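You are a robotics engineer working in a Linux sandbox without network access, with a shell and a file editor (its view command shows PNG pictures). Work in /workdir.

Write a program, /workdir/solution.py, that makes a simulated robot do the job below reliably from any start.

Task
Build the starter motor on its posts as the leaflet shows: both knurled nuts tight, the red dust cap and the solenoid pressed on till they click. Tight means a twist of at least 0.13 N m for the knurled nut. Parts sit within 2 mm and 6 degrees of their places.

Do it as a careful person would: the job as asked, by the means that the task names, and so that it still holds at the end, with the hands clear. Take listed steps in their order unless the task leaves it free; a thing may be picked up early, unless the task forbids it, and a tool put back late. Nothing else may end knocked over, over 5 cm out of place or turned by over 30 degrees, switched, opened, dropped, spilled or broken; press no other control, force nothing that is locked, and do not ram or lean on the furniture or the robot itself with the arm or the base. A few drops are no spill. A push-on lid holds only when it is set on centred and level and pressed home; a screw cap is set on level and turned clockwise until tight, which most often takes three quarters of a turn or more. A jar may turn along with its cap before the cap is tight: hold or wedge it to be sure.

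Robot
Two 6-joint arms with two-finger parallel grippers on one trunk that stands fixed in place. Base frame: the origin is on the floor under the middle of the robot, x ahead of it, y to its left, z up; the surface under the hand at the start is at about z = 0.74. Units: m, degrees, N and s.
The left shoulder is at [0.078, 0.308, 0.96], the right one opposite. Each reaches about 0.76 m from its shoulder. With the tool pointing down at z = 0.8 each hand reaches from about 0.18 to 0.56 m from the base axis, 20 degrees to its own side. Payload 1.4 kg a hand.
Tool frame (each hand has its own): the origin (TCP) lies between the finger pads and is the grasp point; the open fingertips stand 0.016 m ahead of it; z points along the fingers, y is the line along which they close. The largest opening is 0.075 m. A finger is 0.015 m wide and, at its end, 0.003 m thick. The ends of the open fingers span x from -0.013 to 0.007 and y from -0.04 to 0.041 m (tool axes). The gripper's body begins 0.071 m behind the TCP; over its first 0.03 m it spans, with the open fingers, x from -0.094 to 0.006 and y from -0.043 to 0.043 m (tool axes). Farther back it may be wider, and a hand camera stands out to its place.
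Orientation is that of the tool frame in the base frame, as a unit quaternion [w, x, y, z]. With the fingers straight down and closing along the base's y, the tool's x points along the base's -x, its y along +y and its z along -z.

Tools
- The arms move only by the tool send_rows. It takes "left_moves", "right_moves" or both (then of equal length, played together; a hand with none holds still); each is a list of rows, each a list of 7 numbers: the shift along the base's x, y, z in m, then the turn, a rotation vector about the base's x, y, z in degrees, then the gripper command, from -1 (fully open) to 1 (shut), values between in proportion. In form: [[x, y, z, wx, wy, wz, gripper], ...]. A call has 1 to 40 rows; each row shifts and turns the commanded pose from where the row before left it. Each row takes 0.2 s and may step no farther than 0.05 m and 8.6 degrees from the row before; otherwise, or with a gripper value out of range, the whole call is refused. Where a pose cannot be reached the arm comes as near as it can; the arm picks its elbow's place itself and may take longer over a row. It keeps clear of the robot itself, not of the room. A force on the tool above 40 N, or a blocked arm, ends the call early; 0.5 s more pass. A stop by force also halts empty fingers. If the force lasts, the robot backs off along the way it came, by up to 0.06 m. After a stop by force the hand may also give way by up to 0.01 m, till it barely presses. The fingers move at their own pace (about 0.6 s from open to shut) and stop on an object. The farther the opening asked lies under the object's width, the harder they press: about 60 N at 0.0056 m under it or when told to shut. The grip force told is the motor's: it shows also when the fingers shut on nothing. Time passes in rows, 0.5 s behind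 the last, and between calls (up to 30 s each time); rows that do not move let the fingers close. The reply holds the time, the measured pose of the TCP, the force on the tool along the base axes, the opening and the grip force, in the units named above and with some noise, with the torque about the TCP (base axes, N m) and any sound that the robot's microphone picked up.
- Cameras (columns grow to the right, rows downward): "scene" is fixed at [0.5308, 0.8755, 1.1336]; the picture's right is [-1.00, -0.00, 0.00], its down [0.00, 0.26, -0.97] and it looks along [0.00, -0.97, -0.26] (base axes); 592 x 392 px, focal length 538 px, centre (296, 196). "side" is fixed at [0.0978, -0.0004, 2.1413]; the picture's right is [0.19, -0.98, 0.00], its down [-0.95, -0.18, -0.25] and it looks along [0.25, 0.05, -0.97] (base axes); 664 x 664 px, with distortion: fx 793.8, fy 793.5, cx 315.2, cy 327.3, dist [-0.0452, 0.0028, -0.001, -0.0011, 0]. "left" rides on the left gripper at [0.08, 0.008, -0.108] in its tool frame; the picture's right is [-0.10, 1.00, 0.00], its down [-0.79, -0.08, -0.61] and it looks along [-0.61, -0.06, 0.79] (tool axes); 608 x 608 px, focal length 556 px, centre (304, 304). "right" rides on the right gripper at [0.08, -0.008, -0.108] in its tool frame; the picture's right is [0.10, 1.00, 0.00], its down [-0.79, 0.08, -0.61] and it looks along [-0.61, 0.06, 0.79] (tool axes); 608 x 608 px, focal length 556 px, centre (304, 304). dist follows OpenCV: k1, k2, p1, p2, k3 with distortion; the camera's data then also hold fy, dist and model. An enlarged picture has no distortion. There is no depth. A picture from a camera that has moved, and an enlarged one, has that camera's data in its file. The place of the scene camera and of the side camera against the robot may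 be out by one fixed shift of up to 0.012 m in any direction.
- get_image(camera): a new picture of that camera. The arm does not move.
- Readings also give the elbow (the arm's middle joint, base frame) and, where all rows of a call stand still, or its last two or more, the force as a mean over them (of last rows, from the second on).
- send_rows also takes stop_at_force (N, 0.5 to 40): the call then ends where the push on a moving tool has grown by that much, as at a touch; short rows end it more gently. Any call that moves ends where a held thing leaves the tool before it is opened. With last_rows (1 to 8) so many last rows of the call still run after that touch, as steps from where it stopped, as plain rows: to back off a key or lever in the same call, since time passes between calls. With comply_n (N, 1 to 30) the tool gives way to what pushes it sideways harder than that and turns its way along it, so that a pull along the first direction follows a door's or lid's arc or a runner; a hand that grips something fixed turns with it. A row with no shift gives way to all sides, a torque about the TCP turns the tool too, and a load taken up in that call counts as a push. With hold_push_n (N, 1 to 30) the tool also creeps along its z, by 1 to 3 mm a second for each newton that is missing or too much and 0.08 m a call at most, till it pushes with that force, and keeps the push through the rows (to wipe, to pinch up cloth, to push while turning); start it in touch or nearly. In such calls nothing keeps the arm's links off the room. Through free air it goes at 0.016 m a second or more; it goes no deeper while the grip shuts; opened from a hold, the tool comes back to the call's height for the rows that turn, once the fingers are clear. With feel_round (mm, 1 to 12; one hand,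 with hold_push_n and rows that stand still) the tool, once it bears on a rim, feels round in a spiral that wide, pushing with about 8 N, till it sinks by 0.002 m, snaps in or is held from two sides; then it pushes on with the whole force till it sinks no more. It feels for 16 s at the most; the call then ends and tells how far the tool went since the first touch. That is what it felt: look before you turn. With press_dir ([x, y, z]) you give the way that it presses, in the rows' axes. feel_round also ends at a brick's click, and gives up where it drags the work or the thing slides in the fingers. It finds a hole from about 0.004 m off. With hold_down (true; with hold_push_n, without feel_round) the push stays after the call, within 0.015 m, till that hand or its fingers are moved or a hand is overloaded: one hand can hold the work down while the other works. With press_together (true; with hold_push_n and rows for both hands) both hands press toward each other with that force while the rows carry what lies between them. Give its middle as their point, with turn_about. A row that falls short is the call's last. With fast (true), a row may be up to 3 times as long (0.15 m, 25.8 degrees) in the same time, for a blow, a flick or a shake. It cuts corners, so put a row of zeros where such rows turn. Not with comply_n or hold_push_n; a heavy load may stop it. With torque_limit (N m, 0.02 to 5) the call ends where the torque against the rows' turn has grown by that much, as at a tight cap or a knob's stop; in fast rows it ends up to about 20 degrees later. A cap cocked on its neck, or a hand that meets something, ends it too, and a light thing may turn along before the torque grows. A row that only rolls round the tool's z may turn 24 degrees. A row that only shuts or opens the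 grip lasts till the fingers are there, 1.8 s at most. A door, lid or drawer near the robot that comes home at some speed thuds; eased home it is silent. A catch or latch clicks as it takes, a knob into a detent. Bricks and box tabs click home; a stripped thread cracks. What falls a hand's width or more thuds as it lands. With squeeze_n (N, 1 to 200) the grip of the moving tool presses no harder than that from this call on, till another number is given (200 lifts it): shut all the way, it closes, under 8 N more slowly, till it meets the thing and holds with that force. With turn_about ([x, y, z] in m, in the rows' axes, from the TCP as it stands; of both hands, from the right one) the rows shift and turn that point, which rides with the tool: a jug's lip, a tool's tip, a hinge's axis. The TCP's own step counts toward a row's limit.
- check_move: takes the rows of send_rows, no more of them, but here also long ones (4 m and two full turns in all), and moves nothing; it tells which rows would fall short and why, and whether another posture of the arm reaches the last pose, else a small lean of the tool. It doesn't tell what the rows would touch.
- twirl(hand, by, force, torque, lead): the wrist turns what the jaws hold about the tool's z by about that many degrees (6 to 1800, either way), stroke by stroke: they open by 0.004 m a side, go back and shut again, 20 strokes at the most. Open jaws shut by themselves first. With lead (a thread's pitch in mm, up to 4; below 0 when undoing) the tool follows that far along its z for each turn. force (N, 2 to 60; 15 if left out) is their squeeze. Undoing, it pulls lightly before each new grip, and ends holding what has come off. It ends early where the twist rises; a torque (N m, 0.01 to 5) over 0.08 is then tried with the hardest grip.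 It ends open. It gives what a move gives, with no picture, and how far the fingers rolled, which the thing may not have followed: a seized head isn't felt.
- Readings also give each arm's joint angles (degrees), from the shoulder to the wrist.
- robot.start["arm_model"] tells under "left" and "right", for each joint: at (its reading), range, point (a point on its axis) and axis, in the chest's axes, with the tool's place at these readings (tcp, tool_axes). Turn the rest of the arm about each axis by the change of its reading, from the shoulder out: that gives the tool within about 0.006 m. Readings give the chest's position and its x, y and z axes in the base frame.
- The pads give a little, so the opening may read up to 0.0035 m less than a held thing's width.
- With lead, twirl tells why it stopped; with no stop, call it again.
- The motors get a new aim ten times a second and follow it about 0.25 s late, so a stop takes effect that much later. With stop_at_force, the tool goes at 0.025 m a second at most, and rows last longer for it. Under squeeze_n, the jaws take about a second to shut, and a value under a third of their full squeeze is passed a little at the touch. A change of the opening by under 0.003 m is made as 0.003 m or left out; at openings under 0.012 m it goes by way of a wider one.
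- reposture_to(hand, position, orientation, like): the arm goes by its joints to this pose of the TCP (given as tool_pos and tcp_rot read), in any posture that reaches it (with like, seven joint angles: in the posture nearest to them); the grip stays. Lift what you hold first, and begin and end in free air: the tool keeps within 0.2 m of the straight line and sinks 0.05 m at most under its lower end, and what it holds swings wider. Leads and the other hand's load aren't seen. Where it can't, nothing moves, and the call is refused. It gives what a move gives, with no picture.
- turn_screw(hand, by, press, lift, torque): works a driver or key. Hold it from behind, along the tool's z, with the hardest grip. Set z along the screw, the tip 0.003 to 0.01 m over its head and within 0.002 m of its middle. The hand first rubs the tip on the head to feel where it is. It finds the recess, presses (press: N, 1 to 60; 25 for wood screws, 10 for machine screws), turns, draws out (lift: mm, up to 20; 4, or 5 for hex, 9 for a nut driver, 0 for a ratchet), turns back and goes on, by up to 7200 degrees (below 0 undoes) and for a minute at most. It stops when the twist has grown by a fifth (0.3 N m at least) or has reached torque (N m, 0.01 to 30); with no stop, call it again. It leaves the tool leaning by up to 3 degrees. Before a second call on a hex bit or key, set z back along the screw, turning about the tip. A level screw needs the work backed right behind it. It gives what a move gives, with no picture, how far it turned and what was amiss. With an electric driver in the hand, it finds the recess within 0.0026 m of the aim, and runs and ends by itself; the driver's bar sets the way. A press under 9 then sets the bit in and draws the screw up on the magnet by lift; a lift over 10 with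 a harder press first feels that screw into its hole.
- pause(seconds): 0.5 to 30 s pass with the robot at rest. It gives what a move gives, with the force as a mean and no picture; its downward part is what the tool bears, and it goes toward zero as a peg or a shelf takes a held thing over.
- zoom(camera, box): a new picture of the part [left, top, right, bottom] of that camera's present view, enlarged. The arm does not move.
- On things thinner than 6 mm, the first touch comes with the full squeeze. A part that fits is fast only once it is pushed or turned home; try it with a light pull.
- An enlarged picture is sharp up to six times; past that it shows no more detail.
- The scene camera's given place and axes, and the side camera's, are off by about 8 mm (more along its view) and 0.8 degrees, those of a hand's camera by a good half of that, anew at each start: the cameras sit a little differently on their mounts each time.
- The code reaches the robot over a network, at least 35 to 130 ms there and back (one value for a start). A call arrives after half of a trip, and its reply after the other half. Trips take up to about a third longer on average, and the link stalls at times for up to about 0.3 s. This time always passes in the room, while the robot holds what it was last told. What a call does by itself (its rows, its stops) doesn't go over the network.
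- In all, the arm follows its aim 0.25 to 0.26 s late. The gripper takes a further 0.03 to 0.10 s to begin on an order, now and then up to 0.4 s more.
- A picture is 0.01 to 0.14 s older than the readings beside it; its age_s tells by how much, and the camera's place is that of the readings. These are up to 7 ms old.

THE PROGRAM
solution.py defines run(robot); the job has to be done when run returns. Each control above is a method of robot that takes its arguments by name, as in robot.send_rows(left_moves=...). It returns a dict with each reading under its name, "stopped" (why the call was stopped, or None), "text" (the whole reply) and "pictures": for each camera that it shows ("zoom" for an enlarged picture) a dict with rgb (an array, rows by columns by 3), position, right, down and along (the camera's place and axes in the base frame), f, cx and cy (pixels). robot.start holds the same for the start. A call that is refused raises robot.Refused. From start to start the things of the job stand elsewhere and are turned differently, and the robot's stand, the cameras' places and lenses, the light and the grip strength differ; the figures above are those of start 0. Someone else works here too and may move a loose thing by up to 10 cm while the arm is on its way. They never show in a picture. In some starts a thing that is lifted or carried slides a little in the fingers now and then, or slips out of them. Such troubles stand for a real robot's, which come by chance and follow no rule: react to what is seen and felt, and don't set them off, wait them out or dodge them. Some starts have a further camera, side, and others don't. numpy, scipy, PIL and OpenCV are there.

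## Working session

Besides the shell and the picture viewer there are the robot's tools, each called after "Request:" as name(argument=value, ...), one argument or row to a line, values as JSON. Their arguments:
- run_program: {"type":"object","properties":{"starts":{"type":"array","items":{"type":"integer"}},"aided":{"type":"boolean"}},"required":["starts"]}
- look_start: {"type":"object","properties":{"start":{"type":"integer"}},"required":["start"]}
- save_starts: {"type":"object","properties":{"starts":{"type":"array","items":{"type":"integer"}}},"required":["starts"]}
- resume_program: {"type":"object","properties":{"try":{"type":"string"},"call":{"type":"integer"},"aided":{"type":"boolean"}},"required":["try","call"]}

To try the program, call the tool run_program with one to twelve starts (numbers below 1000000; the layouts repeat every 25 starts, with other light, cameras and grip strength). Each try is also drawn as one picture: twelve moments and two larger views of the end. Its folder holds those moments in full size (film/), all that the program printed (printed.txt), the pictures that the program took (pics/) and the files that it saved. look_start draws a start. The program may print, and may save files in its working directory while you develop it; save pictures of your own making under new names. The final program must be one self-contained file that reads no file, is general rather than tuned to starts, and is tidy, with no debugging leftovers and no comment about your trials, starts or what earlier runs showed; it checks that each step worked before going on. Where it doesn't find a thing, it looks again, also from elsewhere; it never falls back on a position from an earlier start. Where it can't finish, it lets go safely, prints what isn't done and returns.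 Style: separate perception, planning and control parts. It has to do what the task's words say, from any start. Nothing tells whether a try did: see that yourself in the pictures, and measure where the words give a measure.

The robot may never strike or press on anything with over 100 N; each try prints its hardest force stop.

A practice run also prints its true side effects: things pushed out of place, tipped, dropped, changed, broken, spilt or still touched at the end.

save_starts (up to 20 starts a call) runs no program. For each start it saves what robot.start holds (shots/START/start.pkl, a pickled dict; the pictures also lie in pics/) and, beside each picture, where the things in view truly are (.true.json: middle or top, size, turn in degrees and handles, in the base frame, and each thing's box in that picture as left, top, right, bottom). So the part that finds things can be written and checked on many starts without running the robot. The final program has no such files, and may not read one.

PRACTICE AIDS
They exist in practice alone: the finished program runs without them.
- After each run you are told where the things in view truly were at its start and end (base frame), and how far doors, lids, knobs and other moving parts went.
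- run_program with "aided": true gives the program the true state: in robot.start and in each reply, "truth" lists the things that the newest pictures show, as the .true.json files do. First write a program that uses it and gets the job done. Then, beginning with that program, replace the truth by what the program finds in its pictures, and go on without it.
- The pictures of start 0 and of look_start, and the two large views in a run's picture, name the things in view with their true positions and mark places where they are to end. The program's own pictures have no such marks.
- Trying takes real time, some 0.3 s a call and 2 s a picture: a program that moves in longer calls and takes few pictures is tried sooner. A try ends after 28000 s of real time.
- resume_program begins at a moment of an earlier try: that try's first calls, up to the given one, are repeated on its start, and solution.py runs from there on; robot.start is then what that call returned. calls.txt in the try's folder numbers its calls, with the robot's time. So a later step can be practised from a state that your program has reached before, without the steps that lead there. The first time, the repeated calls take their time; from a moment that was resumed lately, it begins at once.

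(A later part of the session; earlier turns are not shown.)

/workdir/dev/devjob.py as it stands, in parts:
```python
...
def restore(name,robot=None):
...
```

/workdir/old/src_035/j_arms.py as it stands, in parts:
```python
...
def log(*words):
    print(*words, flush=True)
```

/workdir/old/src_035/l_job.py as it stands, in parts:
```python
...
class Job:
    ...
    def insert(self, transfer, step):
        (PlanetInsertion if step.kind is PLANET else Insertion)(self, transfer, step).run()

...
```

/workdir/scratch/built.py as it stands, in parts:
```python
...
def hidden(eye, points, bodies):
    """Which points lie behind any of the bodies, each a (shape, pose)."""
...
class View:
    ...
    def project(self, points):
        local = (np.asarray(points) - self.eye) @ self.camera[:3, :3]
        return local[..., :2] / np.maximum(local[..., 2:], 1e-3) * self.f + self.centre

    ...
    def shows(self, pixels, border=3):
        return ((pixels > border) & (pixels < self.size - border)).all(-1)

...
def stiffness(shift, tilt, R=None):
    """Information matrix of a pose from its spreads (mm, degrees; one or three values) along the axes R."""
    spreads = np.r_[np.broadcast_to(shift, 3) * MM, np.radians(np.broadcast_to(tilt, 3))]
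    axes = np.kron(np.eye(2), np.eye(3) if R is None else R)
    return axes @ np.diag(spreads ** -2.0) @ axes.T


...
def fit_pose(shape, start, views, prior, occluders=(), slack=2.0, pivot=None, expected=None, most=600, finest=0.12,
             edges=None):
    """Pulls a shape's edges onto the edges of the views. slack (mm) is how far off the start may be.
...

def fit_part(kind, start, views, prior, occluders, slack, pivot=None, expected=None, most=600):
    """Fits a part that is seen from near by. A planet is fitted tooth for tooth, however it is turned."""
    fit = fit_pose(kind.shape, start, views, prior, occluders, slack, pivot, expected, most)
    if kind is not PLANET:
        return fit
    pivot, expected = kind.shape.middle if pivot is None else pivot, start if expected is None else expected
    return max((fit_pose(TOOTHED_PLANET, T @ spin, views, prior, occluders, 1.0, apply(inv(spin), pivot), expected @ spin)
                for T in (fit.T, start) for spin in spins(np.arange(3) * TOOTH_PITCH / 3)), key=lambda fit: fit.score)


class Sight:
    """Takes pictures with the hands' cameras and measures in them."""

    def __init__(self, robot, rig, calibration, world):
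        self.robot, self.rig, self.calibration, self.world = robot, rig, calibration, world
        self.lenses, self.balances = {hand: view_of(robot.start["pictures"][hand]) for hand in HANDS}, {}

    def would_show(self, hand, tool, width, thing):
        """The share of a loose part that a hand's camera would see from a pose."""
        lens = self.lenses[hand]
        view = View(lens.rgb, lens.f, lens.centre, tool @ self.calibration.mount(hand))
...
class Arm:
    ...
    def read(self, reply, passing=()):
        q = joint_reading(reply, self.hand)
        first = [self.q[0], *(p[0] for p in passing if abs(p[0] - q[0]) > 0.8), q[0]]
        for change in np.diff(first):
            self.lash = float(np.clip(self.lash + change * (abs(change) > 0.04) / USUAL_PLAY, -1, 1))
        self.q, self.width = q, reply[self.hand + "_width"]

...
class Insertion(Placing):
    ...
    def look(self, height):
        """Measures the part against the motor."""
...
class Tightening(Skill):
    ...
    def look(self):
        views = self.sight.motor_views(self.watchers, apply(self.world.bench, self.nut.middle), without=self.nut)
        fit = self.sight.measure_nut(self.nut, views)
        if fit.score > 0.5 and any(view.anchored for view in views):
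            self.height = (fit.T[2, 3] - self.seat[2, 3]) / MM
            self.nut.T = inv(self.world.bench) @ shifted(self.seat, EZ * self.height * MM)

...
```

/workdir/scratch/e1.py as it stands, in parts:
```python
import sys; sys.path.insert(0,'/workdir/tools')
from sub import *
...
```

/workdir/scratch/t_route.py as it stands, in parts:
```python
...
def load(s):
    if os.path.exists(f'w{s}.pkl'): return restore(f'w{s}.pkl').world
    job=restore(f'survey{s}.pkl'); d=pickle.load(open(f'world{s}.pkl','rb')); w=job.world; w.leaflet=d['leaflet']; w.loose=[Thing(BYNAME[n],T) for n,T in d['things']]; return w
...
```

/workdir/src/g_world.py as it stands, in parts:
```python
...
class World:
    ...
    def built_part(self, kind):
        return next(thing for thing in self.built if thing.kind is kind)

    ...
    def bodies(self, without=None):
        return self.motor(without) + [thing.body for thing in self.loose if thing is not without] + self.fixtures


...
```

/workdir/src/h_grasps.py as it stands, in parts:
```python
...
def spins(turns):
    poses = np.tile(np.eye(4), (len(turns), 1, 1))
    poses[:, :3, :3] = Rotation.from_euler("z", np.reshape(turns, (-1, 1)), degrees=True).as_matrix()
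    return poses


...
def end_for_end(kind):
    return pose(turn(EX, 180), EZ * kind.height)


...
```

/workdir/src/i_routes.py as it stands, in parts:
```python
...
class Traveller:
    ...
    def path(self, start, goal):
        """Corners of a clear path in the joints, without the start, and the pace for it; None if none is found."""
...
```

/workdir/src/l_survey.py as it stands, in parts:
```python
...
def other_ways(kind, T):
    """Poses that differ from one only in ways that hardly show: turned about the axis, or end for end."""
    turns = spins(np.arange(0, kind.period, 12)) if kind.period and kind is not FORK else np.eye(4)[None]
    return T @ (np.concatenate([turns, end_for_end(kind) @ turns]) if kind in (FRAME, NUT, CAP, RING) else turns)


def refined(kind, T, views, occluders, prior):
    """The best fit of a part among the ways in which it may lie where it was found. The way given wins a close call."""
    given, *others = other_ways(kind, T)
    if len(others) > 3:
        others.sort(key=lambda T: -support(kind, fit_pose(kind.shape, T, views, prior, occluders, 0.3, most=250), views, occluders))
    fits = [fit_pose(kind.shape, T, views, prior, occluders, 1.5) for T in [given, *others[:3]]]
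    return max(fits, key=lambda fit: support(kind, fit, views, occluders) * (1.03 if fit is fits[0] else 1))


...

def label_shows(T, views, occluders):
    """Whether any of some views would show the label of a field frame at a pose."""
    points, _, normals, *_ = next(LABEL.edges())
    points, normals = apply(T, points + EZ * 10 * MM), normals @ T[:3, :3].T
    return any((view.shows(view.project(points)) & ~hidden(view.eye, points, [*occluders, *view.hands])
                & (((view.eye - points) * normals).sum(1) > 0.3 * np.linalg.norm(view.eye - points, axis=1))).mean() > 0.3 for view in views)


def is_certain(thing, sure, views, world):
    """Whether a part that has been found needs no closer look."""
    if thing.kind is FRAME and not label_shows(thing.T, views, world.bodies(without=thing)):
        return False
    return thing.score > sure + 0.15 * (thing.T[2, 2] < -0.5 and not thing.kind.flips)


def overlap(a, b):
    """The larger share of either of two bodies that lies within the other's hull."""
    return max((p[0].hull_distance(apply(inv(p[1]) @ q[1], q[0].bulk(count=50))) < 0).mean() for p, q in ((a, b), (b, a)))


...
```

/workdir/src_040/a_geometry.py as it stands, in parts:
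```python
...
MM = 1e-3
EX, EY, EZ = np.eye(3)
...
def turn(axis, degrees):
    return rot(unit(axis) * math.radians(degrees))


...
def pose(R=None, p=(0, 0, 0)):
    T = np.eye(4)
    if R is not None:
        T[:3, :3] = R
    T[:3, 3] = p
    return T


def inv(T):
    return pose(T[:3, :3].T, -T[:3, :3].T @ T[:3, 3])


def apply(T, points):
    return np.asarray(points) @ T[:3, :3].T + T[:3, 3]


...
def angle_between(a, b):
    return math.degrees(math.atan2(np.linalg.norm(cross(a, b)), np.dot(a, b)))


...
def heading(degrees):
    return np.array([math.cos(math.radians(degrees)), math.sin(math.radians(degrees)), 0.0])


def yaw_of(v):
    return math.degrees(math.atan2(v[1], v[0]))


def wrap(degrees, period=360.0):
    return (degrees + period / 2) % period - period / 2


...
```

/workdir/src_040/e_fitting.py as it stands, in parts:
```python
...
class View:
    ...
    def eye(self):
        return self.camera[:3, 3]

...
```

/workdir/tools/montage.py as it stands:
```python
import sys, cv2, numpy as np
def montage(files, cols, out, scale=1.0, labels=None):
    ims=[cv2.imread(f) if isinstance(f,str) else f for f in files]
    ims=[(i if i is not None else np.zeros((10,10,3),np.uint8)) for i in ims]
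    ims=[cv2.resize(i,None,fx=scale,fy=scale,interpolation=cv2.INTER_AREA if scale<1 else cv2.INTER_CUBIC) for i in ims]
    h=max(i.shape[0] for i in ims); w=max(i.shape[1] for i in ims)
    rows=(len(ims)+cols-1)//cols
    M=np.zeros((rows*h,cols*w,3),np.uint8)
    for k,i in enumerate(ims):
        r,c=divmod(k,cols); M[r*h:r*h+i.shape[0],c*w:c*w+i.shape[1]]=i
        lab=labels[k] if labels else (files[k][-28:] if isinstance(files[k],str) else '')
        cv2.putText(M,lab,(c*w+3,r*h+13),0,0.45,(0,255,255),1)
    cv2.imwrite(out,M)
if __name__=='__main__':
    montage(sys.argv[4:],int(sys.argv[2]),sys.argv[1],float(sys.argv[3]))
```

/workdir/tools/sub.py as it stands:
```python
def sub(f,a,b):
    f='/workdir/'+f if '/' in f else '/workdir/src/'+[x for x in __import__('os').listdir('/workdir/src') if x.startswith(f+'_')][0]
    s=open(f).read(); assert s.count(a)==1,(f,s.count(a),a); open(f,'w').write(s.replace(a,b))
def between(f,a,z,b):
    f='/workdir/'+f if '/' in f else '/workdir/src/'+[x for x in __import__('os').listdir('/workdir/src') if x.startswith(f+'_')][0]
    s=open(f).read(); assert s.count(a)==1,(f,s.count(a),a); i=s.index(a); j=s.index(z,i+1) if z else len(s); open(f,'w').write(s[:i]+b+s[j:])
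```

View /workdir/scratch/v1.png

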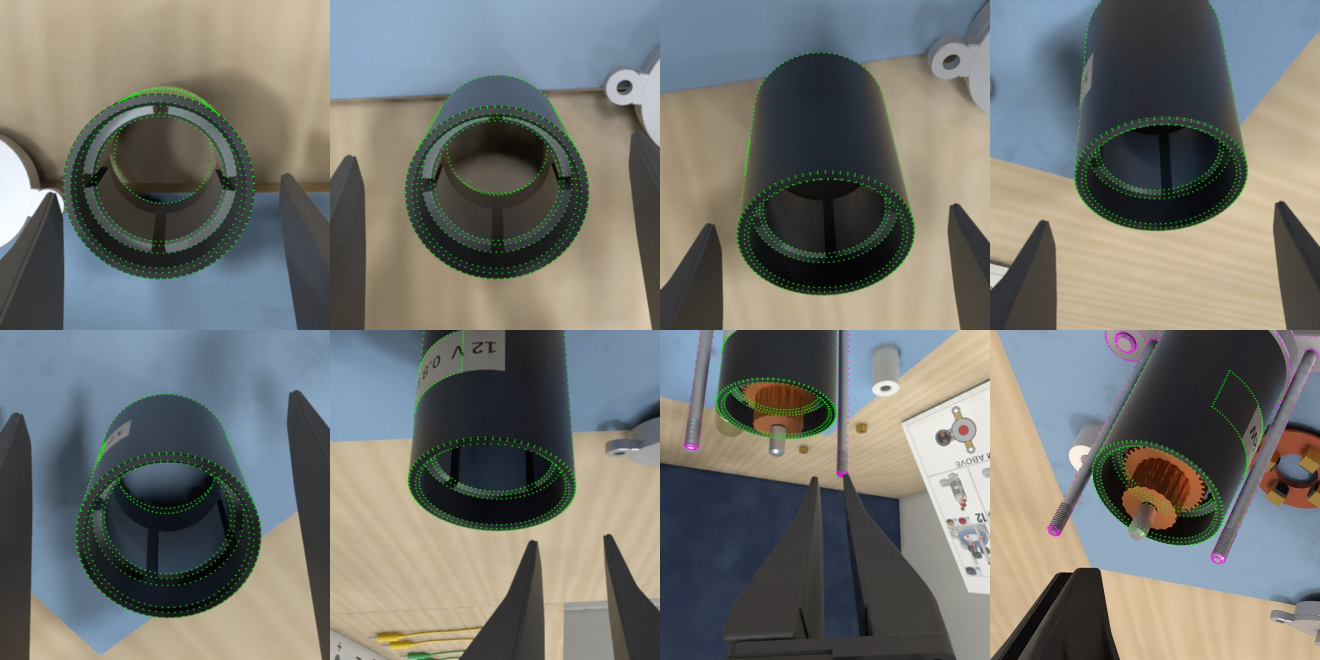

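```bash
cd /workdir && cat src/ee_colours.py; grep -n "^def \|^class \|    def " src/e_fitting.py
```

```text
from e_fitting import *

# For each paint its tint (log red and log blue against green), how far that spreads, and the range of its log
# brightness, all as a camera shows them once its balance has been set by the board.
PAINTS = {"board": (-0.165, 0.2, 0.04, -0.6, 0.35), "wood": (0.167, -0.2, 0.04, -0.6, 0.4),
          "white": (0.04, 0.02, 0.07, -0.25, 1), "steel": (0.035, 0.05, 0.1, -0.6, 1), "dark": (0.02, 0.07, 0.13, -1.7, 0),
          "black": (0, 0.1, 0.13, -3, -0.9), "brass": (0.15, -0.44, 0.11, -1.1, 1), "gold": (0.27, -0.68, 0.16, -1.2, 1),
          "copper": (0.6, -0.43, 0.17, -1.5, 1), "brown": (0.75, -0.28, 0.13, -1.3, 1), "blue": (-0.46, 0.62, 0.15, -1.6, 1),
          "red": (1.15, 0, 0.25, -1.7, 1)}
SHRINK = 2


def tints(view):
    """Log red and log blue against green, and log brightness, of the shrunk picture."""
    image = cv2.resize(view.rgb, None, fx=1 / SHRINK, fy=1 / SHRINK, interpolation=cv2.INTER_AREA)
    r, g, b = np.log(image.astype(np.float32) + 12).transpose(2, 0, 1)
    return np.dstack([r - g, b - g, (r + g + b) / 3])


def balance_of(views):
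    """The colour cast and brightness of a camera, from pictures that show much of the board."""
    pixels = np.vstack([tints(view)[::2, ::2].reshape(-1, 3) for view in views])
    pixels = pixels[pixels[:, 2] > np.percentile(pixels[:, 2], 90) - 0.8]
    return np.median(pixels[pixels[:, 1] - pixels[:, 0] > 0.22], 0) - np.float32([*PAINTS["board"][:2], 0])


def likeness(colours, paint):
    """How much some tints are like a paint, from 0 to 1."""
    red, blue, spread, darkest, brightest = PAINTS[paint]
    r, b, light = colours.transpose(2, 0, 1)
    return np.exp(-0.5 * (((r - red) ** 2 + (b - blue) ** 2) / spread ** 2 + ((light - light.clip(darkest, brightest)) / 0.15) ** 2))


def paint_map(view, paint):
    """How surely each pixel of the shrunk picture shows a paint rather than the ground or something else."""
    if paint not in view.paint_maps:
        colours = tints(view) - view.balance
        mine, ground = likeness(colours, paint), sum(likeness(colours, name) for name in ("board", "wood") if name != paint)
        view.paint_maps[paint] = (mine / (mine + 3 * ground + 0.08) * 255).astype(np.uint8)
    return view.paint_maps[paint]


def open_map(view, bodies):
    """Which pixels of the shrunk picture are not taken up by some bodies."""
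    mask = np.full(tuple(view.size[::-1] // SHRINK), 255, np.uint8)
    for shape, T in [*bodies, *view.hands]:
        for points in shape.hulls():
            points = apply(T, points)
            points = points[(points - view.eye) @ view.camera[:3, 2] > 0.01]
            if len(points) > 2:
                cv2.fillConvexPoly(mask, cv2.convexHull((view.project(points) / SHRINK).clip(-9000, 9000).astype(np.int32)), 0)
    return cv2.erode(mask, np.ones((3, 3), np.uint8))


def look_up(image, view, points):
    """The values (0 to 1) of a shrunk map at some points; 0 outside the picture."""
    pixels = (view.project(points.reshape(-1, 3)) / SHRINK).clip(-1, view.size // SHRINK).astype(int) + 1
    return np.pad(image, 1)[pixels[:, 1], pixels[:, 0]].reshape(points.shape[:-1]) / 255


def paints_seen(kind, T, views, occluders):
    """For each paint of a part at a pose: how surely the views show it at points where they should.

    Steel walls are left out, since they only mirror the ground."""
    shape, seen = kind.shape, {}
    for view in views:
        eye = apply(inv(T), view.eye)
        depth, solid = shape.cast(eye, shape.bulk())
        met = np.isfinite(depth)
        local = eye + (shape.bulk()[met] - eye) * depth[met, None]
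        paints = np.array(shape.paints)[solid[met]]
        if kind is FRAME:
            paints[LABEL.covers(local)] = "white"
        points = apply(T, local)
        shown = view.shows(view.project(points)) & ~hidden(view.eye, points, [*occluders, *view.hands])
        shown &= (paints != "steel") | (shape.distance(local + T[2, :3] * MM) > 0.4 * MM)
        for paint in set(paints[shown].tolist()):
            seen.setdefault(paint, []).extend(look_up(paint_map(view, paint), view, points[shown & (paints == paint)]))
    return list(seen.values())


def paint_share(kind, T, views, occluders):
    """How much of what the views would show of a part at a pose has that part's paints."""
    return np.mean(sum(paints_seen(kind, T, views, occluders), []) or 0.0)


def least_paint_share(kind, T, views, occluders):
    """The same for that one of its main paints which shows the least."""
    seen = paints_seen(kind, T, views, occluders)
    return min((np.mean(values) for values in seen if len(values) > 0.3 * max(map(len, seen))), default=0.0)
6:class View:
9:    def __init__(self, rgb, f, centre, camera):
16:    def eye(self):
19:    def project(self, points):
23:    def rays(self, pixels):
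27:    def on_level(self, pixels, z):
31:    def pixel_size(self, point):
34:    def shows(self, pixels, border=3):
38:    def gradients(self, level):
48:    def find_edges(self, pixels, normals, spread):
69:def seen_edges(shape, T, view, occluders=(), most=600):
78:def project_edges(view, T, points, tangents):
90:def stiffness(shift, tilt, R=None):
97:def carried(offset):
104:def nudged(T, motion, point):
108:def motion_between(A, B, point):
114:class Fit:
117:    def __init__(self, T, scores, counts, information, point, seen_at):
123:    def covariance(self, point):
128:def view_doubt(view, shape, point):
137:def match_edges(view, T, edges, spread):
147:def fit_pose(shape, start, views, prior, occluders=(), slack=2.0, pivot=None, expected=None, most=600, finest=0.12,
193:def orientation_maps(view, level):
206:def slide_search(shape, T, view, reach, occluders=(), grain=0.7, most=150, edges=None):
227:def pose_merits(shape, poses, view, edges, grain):
241:def likeliest_poses(shape, poses, views, occluders, grain, count=3):
256:def poses_near(T, point, shifts, turns):
264:def slid(T, view, shift, point, level=False):
272:def swung(T, view, shift, point):
```

```bash
cd /workdir && grep -n "def heading" -A4 src/a_geometry.py; grep -n "def hidden" -A16 src/c_solids.py; sed -n 6,47p src/e_fitting.py; sed -n 112,191p src/e_fitting.py
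```

```text
90:def heading(degrees):
91-    return np.array([math.cos(math.radians(degrees)), math.sin(math.radians(degrees)), 0.0])
92-
93-
94-def yaw_of(v):
288:def hidden(eye, points, bodies):
289-    """Which points lie behind any of the bodies, each a (shape, pose)."""
290-    mask = np.zeros(len(points), bool)
291-    ray = points - eye
292-    length = np.linalg.norm(ray, axis=1)
293-    for shape, T in bodies:
294-        middle = apply(T, shape.middle) - eye
295-        along = np.clip(ray @ middle / length ** 2, 0, 1)
296-        near = ~mask & (np.linalg.norm(ray * along[:, None] - middle, axis=1) < shape.radius)
297-        if near.any():
298-            back = inv(T)
299-            mask[near] = np.isfinite(shape.cast(apply(back, eye), apply(back, points[near]))[0])
300-    return mask
class View:
    """A picture with its camera's pose (x right, y down, z ahead)."""

    def __init__(self, rgb, f, centre, camera):
        self.rgb, self.f, self.centre, self.camera = rgb, f, np.array(centre, float), camera
        self.size = np.array(rgb.shape[1::-1])
        self.doubt, self.doubt_point, self.hands, self.balance = np.zeros((6, 6)), np.zeros(3), [], None
        self.paint_maps = {}

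    @property
    def eye(self):
        return self.camera[:3, 3]

    def project(self, points):
        local = (np.asarray(points) - self.eye) @ self.camera[:3, :3]
        return local[..., :2] / np.maximum(local[..., 2:], 1e-3) * self.f + self.centre

    def rays(self, pixels):
        flat = (np.asarray(pixels, float) - self.centre) / self.f
        return np.concatenate([flat, np.ones_like(flat[..., :1])], -1) @ self.camera[:3, :3].T

    def on_level(self, pixels, z):
        rays = self.rays(pixels)
        return self.eye + rays * ((z - self.eye[2]) / np.minimum(rays[..., 2:], -1e-3))

    def pixel_size(self, point):
        return max((point - self.eye) @ self.camera[:3, 2], 0.02) / self.f

    def shows(self, pixels, border=3):
        return ((pixels > border) & (pixels < self.size - border)).all(-1)

    @functools.lru_cache(20)
    def gradients(self, level):
        """Colour gradients of the picture shrunk by 2**level, in 256ths of its noise floor."""
        image = np.log(self.rgb.astype(np.float32) + 30)
        if level:
            image = cv2.resize(image, None, fx=0.5 ** level, fy=0.5 ** level, interpolation=cv2.INTER_AREA)
        image = cv2.GaussianBlur(image, (0, 0), 0.7 if level else 0.9)
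        gx, gy = cv2.Scharr(image, -1, 1, 0) / 32, cv2.Scharr(image, -1, 0, 1) / 32
        floor = np.clip(3.0 * np.median(np.sqrt((gx[::3, ::3] ** 2 + gy[::3, ::3] ** 2).sum(2))), 0.016, 0.04)
        return (np.dstack([gx, gy]) * np.float32(256 / floor)).astype(np.int16)



class Fit:
    """A fitted pose, the share of its edges that each view bears out, and its information about a point."""

    def __init__(self, T, scores, counts, information, point, seen_at):
        self.T, self.scores, self.counts = T, np.array(scores), np.array(counts)
        self.information, self.point, self.seen_at = information, point, seen_at
        self.count = self.counts.sum()
        self.score = self.scores @ self.counts / max(self.count, 1)

    def covariance(self, point):
        M = carried(point - self.point)
        return M @ np.linalg.inv(self.information) @ M.T


def view_doubt(view, shape, point):
    """Covariance of where a view puts a shape that no number of edges makes smaller."""
    ray = point - view.eye
    M = carried(point - view.doubt_point)
    doubt = M @ view.doubt @ M.T + np.diag([EDGE_BIAS ** 2] * 3 + [(EDGE_BIAS / shape.radius) ** 2] * 3)
    doubt[:3, :3] += np.outer(ray, ray) * (1.5 * EDGE_BIAS / shape.radius) ** 2
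    return doubt


def match_edges(view, T, edges, spread):
    """For each edge point: the picture's nearest edge, how distinct that is, the search width and a weight."""
    points, tangents, rough, contour = edges
    world, pixels, normals, _ = project_edges(view, T, points, tangents)
    size = view.pixel_size(world.mean(0))
    width = np.hypot(max(spread / size, 1.0), rough / size)
    offsets, distinct = view.find_edges(pixels, normals, width)
    return pixels + normals * offsets[:, None], distinct, width, np.where(contour, 1.0, 0.6)


def fit_pose(shape, start, views, prior, occluders=(), slack=2.0, pivot=None, expected=None, most=600, finest=0.12,
             edges=None):
    """Pulls a shape's edges onto the edges of the views. slack (mm) is how far off the start may be.

    prior is the information matrix about the pose expected (the start if left out), for shifts of the pivot
    (in the shape's frame) and turns about it. Each view may see the shape a little off, as its doubt allows."""
    pivot = shape.middle if pivot is None else pivot
    expected = start if expected is None else expected
    T, information, offsets = start, prior, np.zeros((len(views), 6))
    scores, counts = np.zeros(len(views)), np.zeros(len(views))
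    finest = max(finest * MM, min(view.pixel_size(apply(T, shape.middle)) for view in views))
    stages = max(int(math.log(finest / (slack * MM)) / math.log(0.62) + 0.6), 0)
    spreads = [slack * MM * 0.62 ** k for k in range(stages)] + [finest] * 2
    M = carried(T[:3, :3] @ (pivot - shape.middle))
    doubts = [M @ view_doubt(view, shape, apply(T, shape.middle)) @ M.T for view in views]
    given, edges = edges, [edges] * len(views)
    for stage, spread in enumerate(spreads):
        seen_at = [nudged(T, offset, apply(T, pivot)) for offset in offsets]
        if given is None and (stage % 3 == 0 or stage == len(spreads) - 1):
            edges = [seen_edges(shape, at, view, occluders, most) for view, at in zip(views, seen_at)]
        matches = {k: match_edges(view, seen_at[k], edges[k], spread)
                   for k, view in enumerate(views) if len(edges[k][0]) > 3}
        for _ in range(2):
            centre = apply(T, pivot)
            information, pull = prior.copy(), -prior @ motion_between(expected, T, apply(expected, pivot))
            terms, scores[:], counts[:] = {}, 0, 0
            for k, (targets, distinct, width, weight) in matches.items():
                world, pixels, normals, rates = project_edges(views[k], nudged(T, offsets[k], centre), *edges[k][:2])
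                residual = ((targets - pixels) * normals).sum(1)
                J = np.c_[rates, np.cross(world - centre, rates)]
                w = distinct * weight / (1 + (residual / width) ** 2) ** 1.5 / (2 * width) ** 2
                H = (J.T * w) @ J
                K = np.linalg.inv(np.eye(6) + H @ doubts[k])
                terms[k] = K @ H, K @ (J.T @ (w * residual) + H @ offsets[k])
                information, pull = information + terms[k][0], pull + terms[k][1]
                borne = np.minimum(distinct * 1.5, 1) / (1 + (residual / width / 1.5) ** 4)
                scores[k], counts[k] = borne @ weight / weight.sum(), len(weight)
            step = np.linalg.solve(information, pull)
            T = nudged(T, step, centre)
            for k, (H, b) in terms.items():
                offsets[k] = doubts[k] @ (b - H @ step)
    centre = apply(T, pivot)
    return Fit(T, scores, counts, information, centre, [nudged(T, offset, centre) for offset in offsets])
```

```bash
cd /workdir && cat > scratch/e2.py <<'EOF'
import sys; sys.path.insert(0,'/workdir/tools')
from sub import *
s=open('/workdir/src/ee_colours.py').read()
open('/workdir/src/ee_colours.py','w').write(s+'''

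def label_turn(fit, views, occluders):
    """The turn that brings the label of a fitted field frame to where some views show it, whether the frame has to go
    end for end as well, and whether the views leave no doubt of that turn."""
    turns, heights = np.arange(-180, 180, 3), np.arange(19.5, 61) * MM
    normals = np.array([heading(LABEL.middle + a) for a in turns])
    votes = np.zeros((len(turns), len(heights)))
    for view, T in zip(views, fit.seen_at):
        points = apply(T, normals[:, None] * LABEL.r + np.outer(heights, EZ))
        facing = ((view.eye - points) * (normals @ T[:3, :3].T)[:, None]).sum(2) / np.linalg.norm(view.eye - points, axis=2)
        pixels = view.project(points)
        shown = (facing > 0.15) & view.shows(pixels)
        shown[shown] = ~hidden(view.eye, points[shown], [*occluders, *view.hands])
        columns, rows = pixels.clip(0, view.size - 1).astype(int).transpose(2, 0, 1)
        light = np.log(view.rgb[rows, columns].mean(2) + 12)
        plain = shown & (np.abs(heights - FRAME.height / 2) > 14 * MM)
        light -= (light * plain).sum(1, keepdims=True) / np.maximum(plain.sum(1, keepdims=True), 1)
        votes += np.clip(4 * light - 1, -1, 1) * shown * facing * (plain.sum(1, keepdims=True) > 2)
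    band = (heights > LABEL.z0) & (heights < LABEL.z1)
    windows = np.abs(wrap(turns[:, None] - turns)) < LABEL.half
    upright, flipped = (windows @ votes[:, rows].mean(1) - 0.01 * np.abs(turns) for rows in (band, band[::-1]))
    flip = flipped.max() > 1.1 * max(upright.max(), 0) + 0.3
    merits = flipped if flip else upright
    best = turns[merits.argmax()]
    return best, flip, merits.max() > max(merits[np.abs(wrap(turns - best)) > 10].max() + 0.5, 0.5)
''')
between('k','def fit_part(','class Sight','''def fit_part(kind, start, views, prior, occluders, slack, pivot=None, expected=None, most=600):
    """Fits a part that is seen from near by. However they are turned, a planet is fitted tooth for tooth, and the
    field frame by its label."""
    pivot, expected = kind.shape.middle if pivot is None else pivot, start if expected is None else expected

    def refit(shape, T, motion):
        return fit_pose(shape, T @ motion, views, prior, occluders, 1.0, apply(inv(motion), pivot), expected @ motion, most)

    fit = fit_pose(kind.shape, start, views, prior, occluders, slack, pivot, expected, most)
    if kind is PLANET:
        motions = spins(np.arange(3) * TOOTH_PITCH / 3)
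        return max((refit(TOOTHED_PLANET, T, motion) for T in (fit.T, start) for motion in motions), key=lambda fit: fit.score)
    if kind is FRAME and fit.score > 0.4:
        by, flip, _ = label_turn(fit, views, occluders)
        if by or flip:
            return refit(kind.shape, fit.T, pose(turn(EZ, by)) @ (end_for_end(kind) if flip else np.eye(4)))
    return fit


''')
sub('l','''if kind.period and kind is not FORK else np.eye(4)[None]
    return T @ (np.concatenate([turns, end_for_end(kind) @ turns]) if kind in (FRAME, NUT, CAP, RING) else turns)''',
'''if kind.period and kind is not FORK else np.eye(4)[None]
    return T @ (np.concatenate([turns, end_for_end(kind) @ turns]) if kind in (NUT, CAP, RING) else turns)''')
sub('l','''    given, *others = other_ways(kind, T)
''','''    if kind is FRAME:
        return fit_part(kind, T, views, prior, occluders, 1.5)
    given, *others = other_ways(kind, T)
''')
between('l','def label_shows(','def overlap(','''def is_certain(thing, sure, views, world):
    """Whether a part that has been found needs no closer look."""
    if thing.kind is FRAME:
        occluders = world.bodies(without=thing)
        if not label_turn(fit_pose(FRAME.shape, thing.T, views, stiffness(1, 1), occluders, 1.0), views, occluders)[2]:
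            return False
    return thing.score > sure + 0.15 * (thing.T[2, 2] < -0.5 and not thing.kind.flips)


''')
EOF
python3 scratch/e2.py; grep -n "def end_for_end" -A2 src/h_grasps.py; grep -n "def wrap" -A3 src/a_geometry.py; grep -n "def apply" -A3 src/a_geometry.py
cat > scratch/t_label.py <<'EOF'
import sys,re; sys.path.insert(0,'/workdir/dev')
import os; os.chdir('/workdir/scratch')
from devjob import *
for d in sys.argv[1:]:
    d='/workdir/runs/'+d; on=False
    for line in open(d+'/notes.txt'):
        if '==' in line: on='field frame' in line
        m=re.match(r' *(\d+) \S+ (locate|load|after)',line)
        if on and m:
            job=restore('%s/n/%03d.pkl'%(d,int(m[1]))); V=job.saved['views']; Ts=job.saved['shapes'][0]; w=job.world
            occ=[b for b in w.bodies() if b[0] is not FRAME.shape]
            t=time.time(); f=fit_pose(FRAME.shape,Ts[0],V,stiffness(2,3),occ,1.0); r=label_turn(f,V,occ); t=time.time()-t
            g=fit_part(FRAME,Ts[0],V,stiffness(2,3),occ,1.0)
            print(d[-7:],m[1],m[2],r,'yaw %.0f -> %.0f'%(yaw_of(f.T[:3,0]),yaw_of(g.T[:3,0])),'tilt %.0f'%angle_between(g.T[:3,2],EZ),'score %.2f -> %.2f'%(f.score,g.score),'%.1fs'%t)
EOF
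python3 scratch/t_label.py 040_start8 040_start11 040_start20 040_start21
```

```text
28:def end_for_end(kind):
29-    return pose(turn(EX, 180), EZ * kind.height)
30-
98:def wrap(degrees, period=360.0):
99-    return (degrees + period / 2) % period - period / 2
100-
101-
50:def apply(T, points):
51-    return np.asarray(points) @ T[:3, :3].T + T[:3, 3]
52-
53-
_start8 285 locate (np.int64(0), np.False_, np.False_) yaw -118 -> -118 tilt 14 score 0.77 -> 0.77 0.1s
_start8 288 locate (np.int64(0), np.False_, np.False_) yaw -154 -> -154 tilt 14 score 0.80 -> 0.80 0.1s
_start8 291 locate (np.int64(0), np.False_, np.False_) yaw -157 -> -157 tilt 14 score 0.79 -> 0.79 0.1s
_start8 296 locate (np.int64(0), np.False_, np.False_) yaw -156 -> -156 tilt 0 score 0.83 -> 0.83 0.1s
_start8 299 locate (np.int64(-30), np.False_, np.False_) yaw 155 -> 126 tilt 0 score 0.81 -> 0.82 0.1s
_start8 302 locate (np.int64(-27), np.False_, np.True_) yaw 153 -> 126 tilt 0 score 0.80 -> 0.82 0.1s
_start8 305 load (np.int64(-27), np.False_, np.True_) yaw -0 -> -27 tilt 6 score 0.78 -> 0.81 0.1s
_start8 307 load (np.int64(-30), np.False_, np.True_) yaw 1 -> -30 tilt 3 score 0.76 -> 0.79 0.1s
_start8 309 load (np.int64(-30), np.False_, np.True_) yaw 1 -> -27 tilt 3 score 0.78 -> 0.81 0.1s
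_start8 313 load (np.int64(-30), np.False_, np.True_) yaw 0 -> -30 tilt 3 score 0.77 -> 0.81 0.1s
_start8 315 load (np.int64(-30), np.False_, np.True_) yaw 0 -> -30 tilt 2 score 0.77 -> 0.81 0.1s
_start8 319 load (np.int64(-30), np.False_, np.True_) yaw 0 -> -30 tilt 1 score 0.75 -> 0.78 0.1s
_start8 321 load (np.int64(-30), np.False_, np.True_) yaw -0 -> -30 tilt 0 score 0.77 -> 0.80 0.1s
_start8 323 load (np.int64(-30), np.False_, np.True_) yaw -0 -> -30 tilt 0 score 0.76 -> 0.79 0.1s
_start8 326 load (np.int64(-30), np.False_, np.True_) yaw -0 -> -30 tilt 0 score 0.78 -> 0.81 0.1s
_start8 328 load (np.int64(-30), np.False_, np.True_) yaw -1 -> -31 tilt 0 score 0.78 -> 0.81 0.1s
_start8 334 after (np.int64(-36), np.False_, np.True_) yaw 3 -> -34 tilt 0 score 0.74 -> 0.78 0.1s
start11 245 locate (np.int64(0), np.False_, np.False_) yaw -170 -> -170 tilt 16 score 0.85 -> 0.85 0.0s
start11 250 locate (np.int64(33), np.False_, np.True_) yaw 9 -> 42 tilt 0 score 0.80 -> 0.82 0.1s
start11 253 locate (np.int64(0), np.False_, np.True_) yaw 44 -> 44 tilt 0 score 0.84 -> 0.84 0.1s
start11 256 locate (np.int64(0), np.False_, np.True_) yaw 45 -> 45 tilt 0 score 0.84 -> 0.84 0.0s
start11 259 load (np.int64(-3), np.False_, np.True_) yaw -1 -> -5 tilt 0 score 0.79 -> 0.79 0.1s
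start11 261 load (np.int64(-3), np.False_, np.True_) yaw -0 -> -4 tilt 0 score 0.80 -> 0.79 0.1s
start11 264 load (np.int64(-3), np.False_, np.True_) yaw -0 -> -4 tilt 0 score 0.79 -> 0.79 0.1s
start11 266 load (np.int64(-3), np.False_, np.True_) yaw 0 -> -4 tilt 0 score 0.79 -> 0.79 0.1s
start11 270 load (np.int64(0), np.False_, np.True_) yaw 0 -> 0 tilt 0 score 0.76 -> 0.76 0.1s
start11 272 load (np.int64(0), np.False_, np.True_) yaw 1 -> 1 tilt 0 score 0.76 -> 0.76 0.1s
start11 278 after (np.int64(0), np.False_, np.True_) yaw -4 -> -4 tilt 0 score 0.82 -> 0.82 0.1s
start20 244 locate (np.int64(0), np.False_, np.True_) yaw 88 -> 88 tilt 14 score 0.92 -> 0.92 0.0s
start20 247 load (np.int64(0), np.False_, np.True_) yaw -0 -> -0 tilt 1 score 0.86 -> 0.86 0.1s
start20 249 load (np.int64(0), np.False_, np.True_) yaw -1 -> -1 tilt 1 score 0.83 -> 0.83 0.1s
start20 252 load (np.int64(0), np.False_, np.True_) yaw -1 -> -1 tilt 0 score 0.84 -> 0.84 0.1s
start20 254 load (np.int64(0), np.False_, np.True_) yaw -0 -> -0 tilt 1 score 0.68 -> 0.68 0.1s
start20 257 load (np.int64(0), np.False_, np.True_) yaw -1 -> -1 tilt 0 score 0.81 -> 0.81 0.1s
start20 262 load (np.int64(0), np.False_, np.True_) yaw -1 -> -1 tilt 9 score 0.85 -> 0.85 0.1s
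start20 264 load (np.int64(0), np.False_, np.True_) yaw -1 -> -1 tilt 3 score 0.83 -> 0.83 0.1s
start20 266 load (np.int64(0), np.False_, np.True_) yaw -1 -> -1 tilt 3 score 0.62 -> 0.62 0.1s
start20 269 load (np.int64(0), np.False_, np.True_) yaw -1 -> -1 tilt 1 score 0.55 -> 0.55 0.1s
start20 271 load (np.int64(0), np.False_, np.True_) yaw -0 -> -0 tilt 1 score 0.53 -> 0.53 0.1s
start20 275 load (np.int64(0), np.False_, np.True_) yaw -0 -> -0 tilt 0 score 0.79 -> 0.79 0.1s
start20 277 load (np.int64(0), np.False_, np.True_) yaw -0 -> -0 tilt 1 score 0.80 -> 0.80 0.1s
start20 285 after (np.int64(0), np.False_, np.True_) yaw -4 -> -4 tilt 0 score 0.79 -> 0.79 0.1s
start20 286 after (np.int64(0), np.False_, np.True_) yaw -0 -> -0 tilt 0 score 0.81 -> 0.81 0.1s
start21 232 locate (np.int64(0), np.False_, np.False_) yaw -137 -> -137 tilt 1 score 0.76 -> 0.76 0.0s
start21 235 load (np.int64(0), np.False_, np.True_) yaw -0 -> -0 tilt 1 score 0.80 -> 0.80 0.1s
start21 237 load (np.int64(0), np.False_, np.True_) yaw 0 -> 0 tilt 0 score 0.80 -> 0.80 0.1s
start21 242 load (np.int64(0), np.False_, np.True_) yaw 0 -> 0 tilt 1 score 0.83 -> 0.83 0.1s
start21 244 load (np.int64(0), np.False_, np.True_) yaw 0 -> 0 tilt 0 score 0.83 -> 0.83 0.1s
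start21 248 load (np.int64(0), np.False_, np.True_) yaw 0 -> 0 tilt 0 score 0.84 -> 0.84 0.1s
start21 250 load (np.int64(0), np.False_, np.True_) yaw 0 -> 0 tilt 0 score 0.84 -> 0.84 0.1s
start21 255 after (np.int64(0), np.False_, np.True_) yaw 0 -> 0 tilt 0 score 0.82 -> 0.82 0.1s
```

```bash
cd /workdir && sed -i 's/turns = spins(np.arange(0, kind.period, 12)) if kind.period/turns = spins(wrap(np.arange(0, kind.period, 12), kind.period)) if kind.period/' src/l_survey.py && grep -B2 "not where it was" runs/040_start*/notes.txt | cut -c10-190; echo; grep -B9 -A3 "met something" runs/040_start20/notes.txt | cut -c1-190; echo;  awk '/STEP s16/,/STEP s17/' runs/040_start8/notes.txt | cut -c1-170
```

```text
start19/notes.txt-215 734.0 == kind planet gear hand right cost 4.2 tilt 60.0 lift 0.0 direct False
start19/notes.txt-216 744.7 locate score [0.05] n [103] moved [ 0.74 -0.64 -0.01  0.09 -0.05 -0.24] paint 0.85
start19/notes.txt:217 744.7 TROUBLE trouble the planet gear is not where it was

start19/notes.txt-227 781.8 == kind planet gear hand right cost 4.6 tilt 110.0 lift 0.0 direct False
start19/notes.txt-228 790.6 locate score [0.09] n [103] moved [ 2.7   0.11 -0.02  0.08 -0.04  0.11] paint 0.79
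start19/notes.txt:229 790.6 TROUBLE trouble the planet gear is not where it was

start8/notes.txt-106 329.6 == kind planet carrier hand left cost 3.1 tilt 60.0 lift 0.021 direct True
start8/notes.txt-107 341.5 locate score [0.27] n [375] moved [-8.67  1.11 -0.63 -6.36  0.41 71.61] paint 0.49
start8/notes.txt:108 341.5 TROUBLE trouble the planet carrier is not where it was

start8/notes.txt-171 487.6 == kind planet gear hand left cost 4.1 tilt -25.0 lift 0.01 direct True
start8/notes.txt-172 498.9 locate score [0.27] n [113] moved [ 7.26 -3.43 -0.01 -0.03 -0.33 -0.02] paint 0.24
start8/notes.txt:173 498.9 TROUBLE trouble the planet gear is not where it was

start8/notes.txt-373 1021.1 == kind dust cap hand right cost 1.8 tilt 40.0 lift 0.0 direct True
start8/notes.txt-374 1032.1 locate score [0.39] n [224] moved [-2.71 -0.85 -0.11  0.57 -0.66  0.31] paint 0.89
start8/notes.txt:375 1032.1 TROUBLE trouble the dust cap is not where it was

251 909.6 swing foot [ -1.37  -1.81 164.53] strain [-0.57 -0.32  0.4  -0.03 -0.47 -0.1 ]
252 911.8 load score [0.88 0.82] n [222 189] anchors [0.88 0.69] moved [-0.09 -0.38 -0.22 -0.09 -0.08 -0.05]
253 911.8 miss miss [ 1.09  0.37 -5.2  -0.25 -0.13  0.05] foot [ -0.63  -0.84 120.2 ]
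254 914.5 load score [0.88 0.81] n [213 227] anchors [0.89 0.69] moved [-0.07  0.07 -0.11  0.03 -0.05  0.14]
255 914.5 miss miss [-0.25 -0.28  0.56 -0.47 -0.1  -0.31] foot [  0.71  -0.17 114.44]
256 916.1 swing foot [ -0.7    0.8  106.06] strain [-0.02 -0.42 -0.18  0.62 -0.03  0.13]
257 917.7 load score [0.8  0.81] n [219 262] anchors [0.91 0.69] moved [-0.82  1.15  1.12  0.9   1.21 -0.25]
258 917.7 miss miss [ -4.55   4.05 -17.79   0.36   0.32   0.3 ] foot [ 5.35 -4.72 96.79]
259 921.7 blocked strain [-0.32  1.91  0.42  3.61 -0.59  1.03]
260 921.7 TROUBLE trouble the hand has met something
261 926.7 == kind field frame hand left cost 1.0 tilt 60.0 lift 0.0 direct True
262 936.6 load score [0.79 0.89] n [262 296] anchors [0.89 0.77] moved [-5.18  2.99  1.29  2.89  5.41 -0.78]
263 936.6 miss miss [ 9.91 -8.26 -0.42 -4.84 -7.11  0.6 ] foot [ -9.88   8.   172.42]

STEP s16 call 1035 t 1528 real 3875 in calls 3268 cpu 243 MB 375
522 1527.9 == kind return spring hand right cost 1.4 tilt 30.0 lift 0.0 direct True
523 1541.8 locate score [0.77] n [112] moved [-0.35  0.29 -0.12  0.52 -0.4   0.  ] paint 0.86
524 1546.6 at grip miss [-0.3  -0.61  0.54 -0.35 -0.1  -0.17]
525 1548.8 shut width 0.0118 miss [-1.56 -1.02 -0.21 -0.4   0.24 -0.11]
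526 1561.0 load score [0.7  0.37] n [99 33] anchors [0.73 0.69] moved [-1.08 -1.95  3.17 12.55 -6.46 -0.01]
527 1561.0 TROUBLE trouble the return spring has shifted in the hand
528 1564.3 == kind return spring hand right cost 1.3 tilt 30.0 lift 0.004 direct True
529 1579.1 load score [0.74 0.47] n [59 70] anchors [0.84 0.73] moved [-0.13  0.55 -0.3   2.07  1.03 -0.19]
530 1579.1 miss miss [ 1.39 -1.55 -4.57 -2.2  -0.99  0.4 ] foot [ -0.86   2.04 107.27]
531 1582.0 load score [0.61 0.53] n [24 64] anchors [0.83 0.72] moved [ 0.33 -0.59 -0.08  0.85  0.01 -0.14]
532 1582.0 TROUBLE trouble the return spring has shifted in the hand
533 1585.2 == kind return spring hand right cost 0.8 tilt 30.0 lift 0.0 direct False
534 1606.3 set over 2.374763049908135 strain [-0.02  0.59  0.85 -1.27 -0.2  -0.11]
535 1608.5 == kind return spring hand left cost 1.4 tilt 10.0 lift 0.0 direct True
536 1623.2 locate score [0.76] n [112] moved [-0.3  -1.92 -0.15 -0.96 -0.85 -0.04] paint 0.91
537 1625.9 at grip miss [-0.21 -0.15  0.42 -0.08  0.76 -0.16]
538 1628.1 shut width 0.0118 miss [-0.29  0.28  0.36 -0.03  0.85 -0.13]
539 1639.9 load score [0.64 0.79] n [23 44] anchors [0.79 0.8 ] moved [-0.28  1.7   1.32 -2.67 -0.69 -0.15]
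540 1639.9 miss miss [  0.1   -3.63 -10.34   2.95   0.9   -0.02] foot [  0.42   3.12 113.04]
541 1646.3 load score [0.   0.75] n [ 0 33] anchors [0.72 0.8 ] moved [ 0.15  0.11  0.88  0.36 -0.04 -0.12]
542 1646.3 miss miss [-0.55  1.22 -1.82  1.39  1.17  1.31] foot [  1.07  -1.74 104.52]
543 1647.8 swing foot [ 0.68 -0.91 98.57] strain [-0.05  0.16 -0.24  0.22  0.01  0.05]
544 1648.8 swing foot [ 0.97 -1.55 98.62] strain [-0.08  0.35 -0.26  0.37  0.02  0.04]
545 1649.8 swing foot [ 0.8  -0.93 97.95] strain [-0.1   0.44 -0.25  0.28 -0.15  0.01]
546 1650.8 swing foot [-0.98  0.43 94.57] strain [-0.04  0.5  -0.89  0.47 -0.09  0.23]
547 1651.9 down foot [-0.56  0.64 88.6 ] strain [-0.12  0.33 -0.62  0.33 -0.15  0.04]
548 1654.1 after score [0.   0.72] n [ 0 94] moved [-0.45  0.12 -0.23 -0.12  0.14  0.25] anchors [0.74 0.76] paint 0.85
STEP s17 call 1105 t 1654 real 4082 in calls 3449 cpu 267 MB 375
```

```bash
cd /workdir && python3 - <<'EOF'
import cv2,numpy as np
A=[cv2.imread('/workdir/runs/040_start'+n) for n in ('8/n/374_locate.jpg','8/n/107_locate.jpg','8/n/172_locate.jpg','19/n/216_locate.jpg','19/n/228_locate.jpg')]
B=cv2.imread('/workdir/runs/040_start8/n/531_load.jpg'); A+=[B[:,:608],B[:,608:]]; A+=[cv2.imread('/workdir/runs/040_start8/n/526_load.jpg')[:,:608]]
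A=[cv2.resize(a,(330,330),interpolation=cv2.INTER_AREA) for a in A]
cv2.imwrite('/workdir/scratch/v1.png',np.vstack([np.hstack(A[:4]),np.hstack(A[4:])]))
EOF
grep -B14 -A6 "can't be found" runs/040_start21/notes.txt | grep -v candidate | cut -c1-200
```

```text
STEP s3 call 176 t 371 real 786 in calls 406 cpu 118 MB 346
117 418.7 found missing [] doubtful [('planet carrier', np.float64(0.31))]
121 429.0 found missing ['planet carrier'] doubtful []
125 442.7 found missing ['planet carrier'] doubtful []
FOUND 
126 442.7 TROUBLE trouble the planet carrier can't be found
128 482.6 found missing [] doubtful []
129 482.6 found missing [] doubtful []
130 482.6 found missing [] doubtful []
FOUND planet carrier 0.67 [ 577 -130  774] t0
131 482.6 == kind planet carrier hand right cost 3.1 tilt 60.0 lift 0.031 direct True
```

View /workdir/scratch/v1.png

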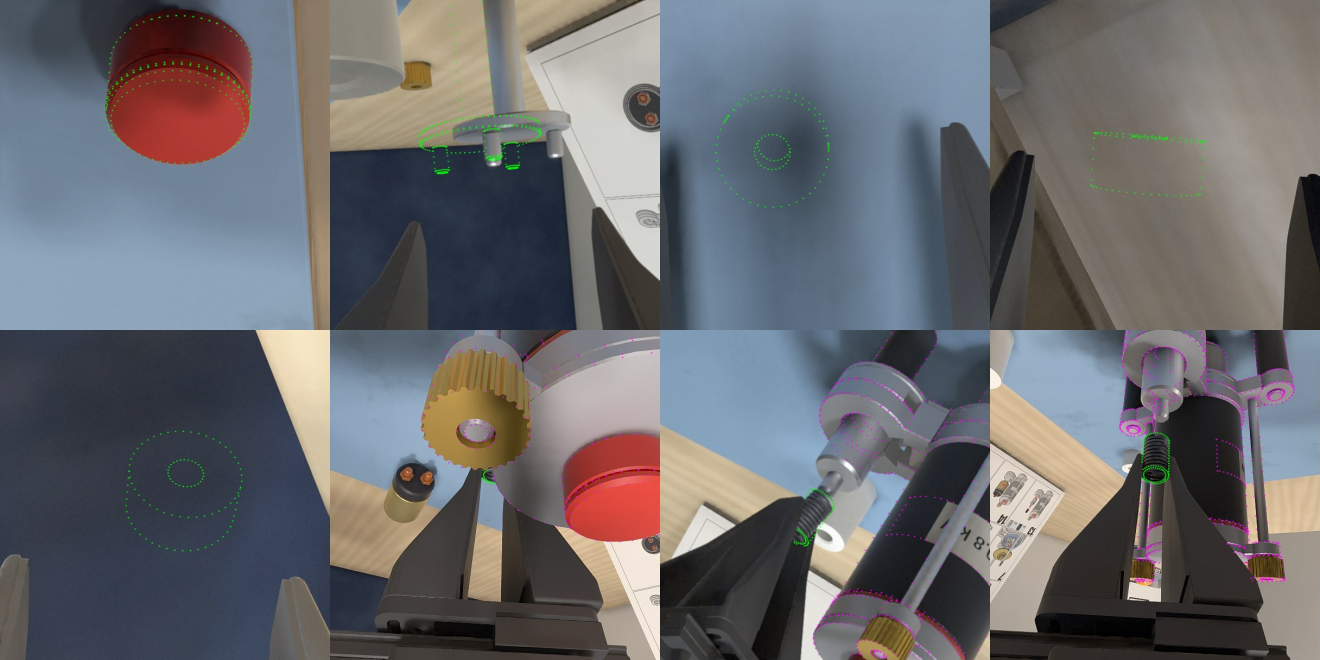

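```bash
cd /workdir && cat > scratch/t_cy.py <<'EOF'
import sys,glob; sys.path.insert(0,'/workdir/dev')
import os; os.chdir('/workdir/scratch')
from devjob import *
for d in sorted(glob.glob('/workdir/runs/%s_start*'%sys.argv[1])):
    out=[]
    for i in (4,5,6,7):
        if os.path.exists(f'{d}/s{i}.pkl'):
            w=pickle.load(open(f'{d}/s{i}.pkl','rb'))['world']; c=w.built_part(CARRIER)
            out.append('%5.1f (%4.1f,%4.1f) t%.1f'%(yaw_of(c.T[:3,0]),*apply(c.T,EZ*.06)[:2]/MM,angle_between(c.T[:3,2],EZ)))
    P=[wrap(yaw_of(t.T[:3,3]),120) for t in w.built if t.kind is PLANET] if out else []
    print(d[-7:],' | '.join(out),np.array(P))
EOF
python3 scratch/t_cy.py 040
```

```text
start11 -12.1 ( 0.1, 0.3) t0.3 | -12.6 (-0.1, 0.1) t0.3 | -11.0 ( 0.2, 0.5) t0.3 | -14.8 (-0.2,-0.3) t0.7 [ -9.15 -13.2  -15.9 ]
start12  -1.0 ( 0.1,-0.1) t1.1 |  -1.0 ( 0.0, 0.1) t0.8 |  -1.0 ( 0.0, 0.1) t0.8 [-1.67 -1.08]
start13  []
start16  -1.4 (-0.1,-0.2) t0.4 |  -2.9 ( 0.1,-0.1) t0.5 [-1.98]
start17   0.4 (-0.1,-0.3) t0.4 []
start18  []
start19   6.2 (-0.2, 0.1) t0.8 |   5.1 (-0.1, 0.2) t1.2 |   6.3 (-0.1, 0.3) t1.2 [6.82 5.37]
start20   1.2 (-0.0, 0.2) t0.7 |  -1.1 ( 0.0,-0.1) t0.6 |   1.1 (-0.1, 0.4) t1.1 |   0.9 (-0.3, 0.1) t0.9 [-1.11 -0.48  0.48]
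start21  -0.3 (-0.3, 0.2) t0.8 |   0.3 (-0.3, 0.0) t0.8 |  -2.4 ( 0.3, 0.1) t0.9 |  -0.2 (-0.1,-0.2) t1.2 [-1.21  0.62 -0.74]
start22  []
start23  -1.2 (-0.0,-0.2) t0.6 |  -0.9 (-0.1,-0.2) t0.5 |  -1.4 ( 0.3, 0.3) t0.5 |  -2.9 (-0.3,-0.4) t1.2 [-0.92 -1.3  -1.23]
_start8  -6.2 ( 0.2,-0.1) t0.9 |  -2.5 ( 0.1, 0.2) t1.2 |  -1.3 ( 0.0, 0.2) t1.2 |  -2.7 (-0.1,-0.4) t1.0 [-0.87 -1.87 -1.81]
```

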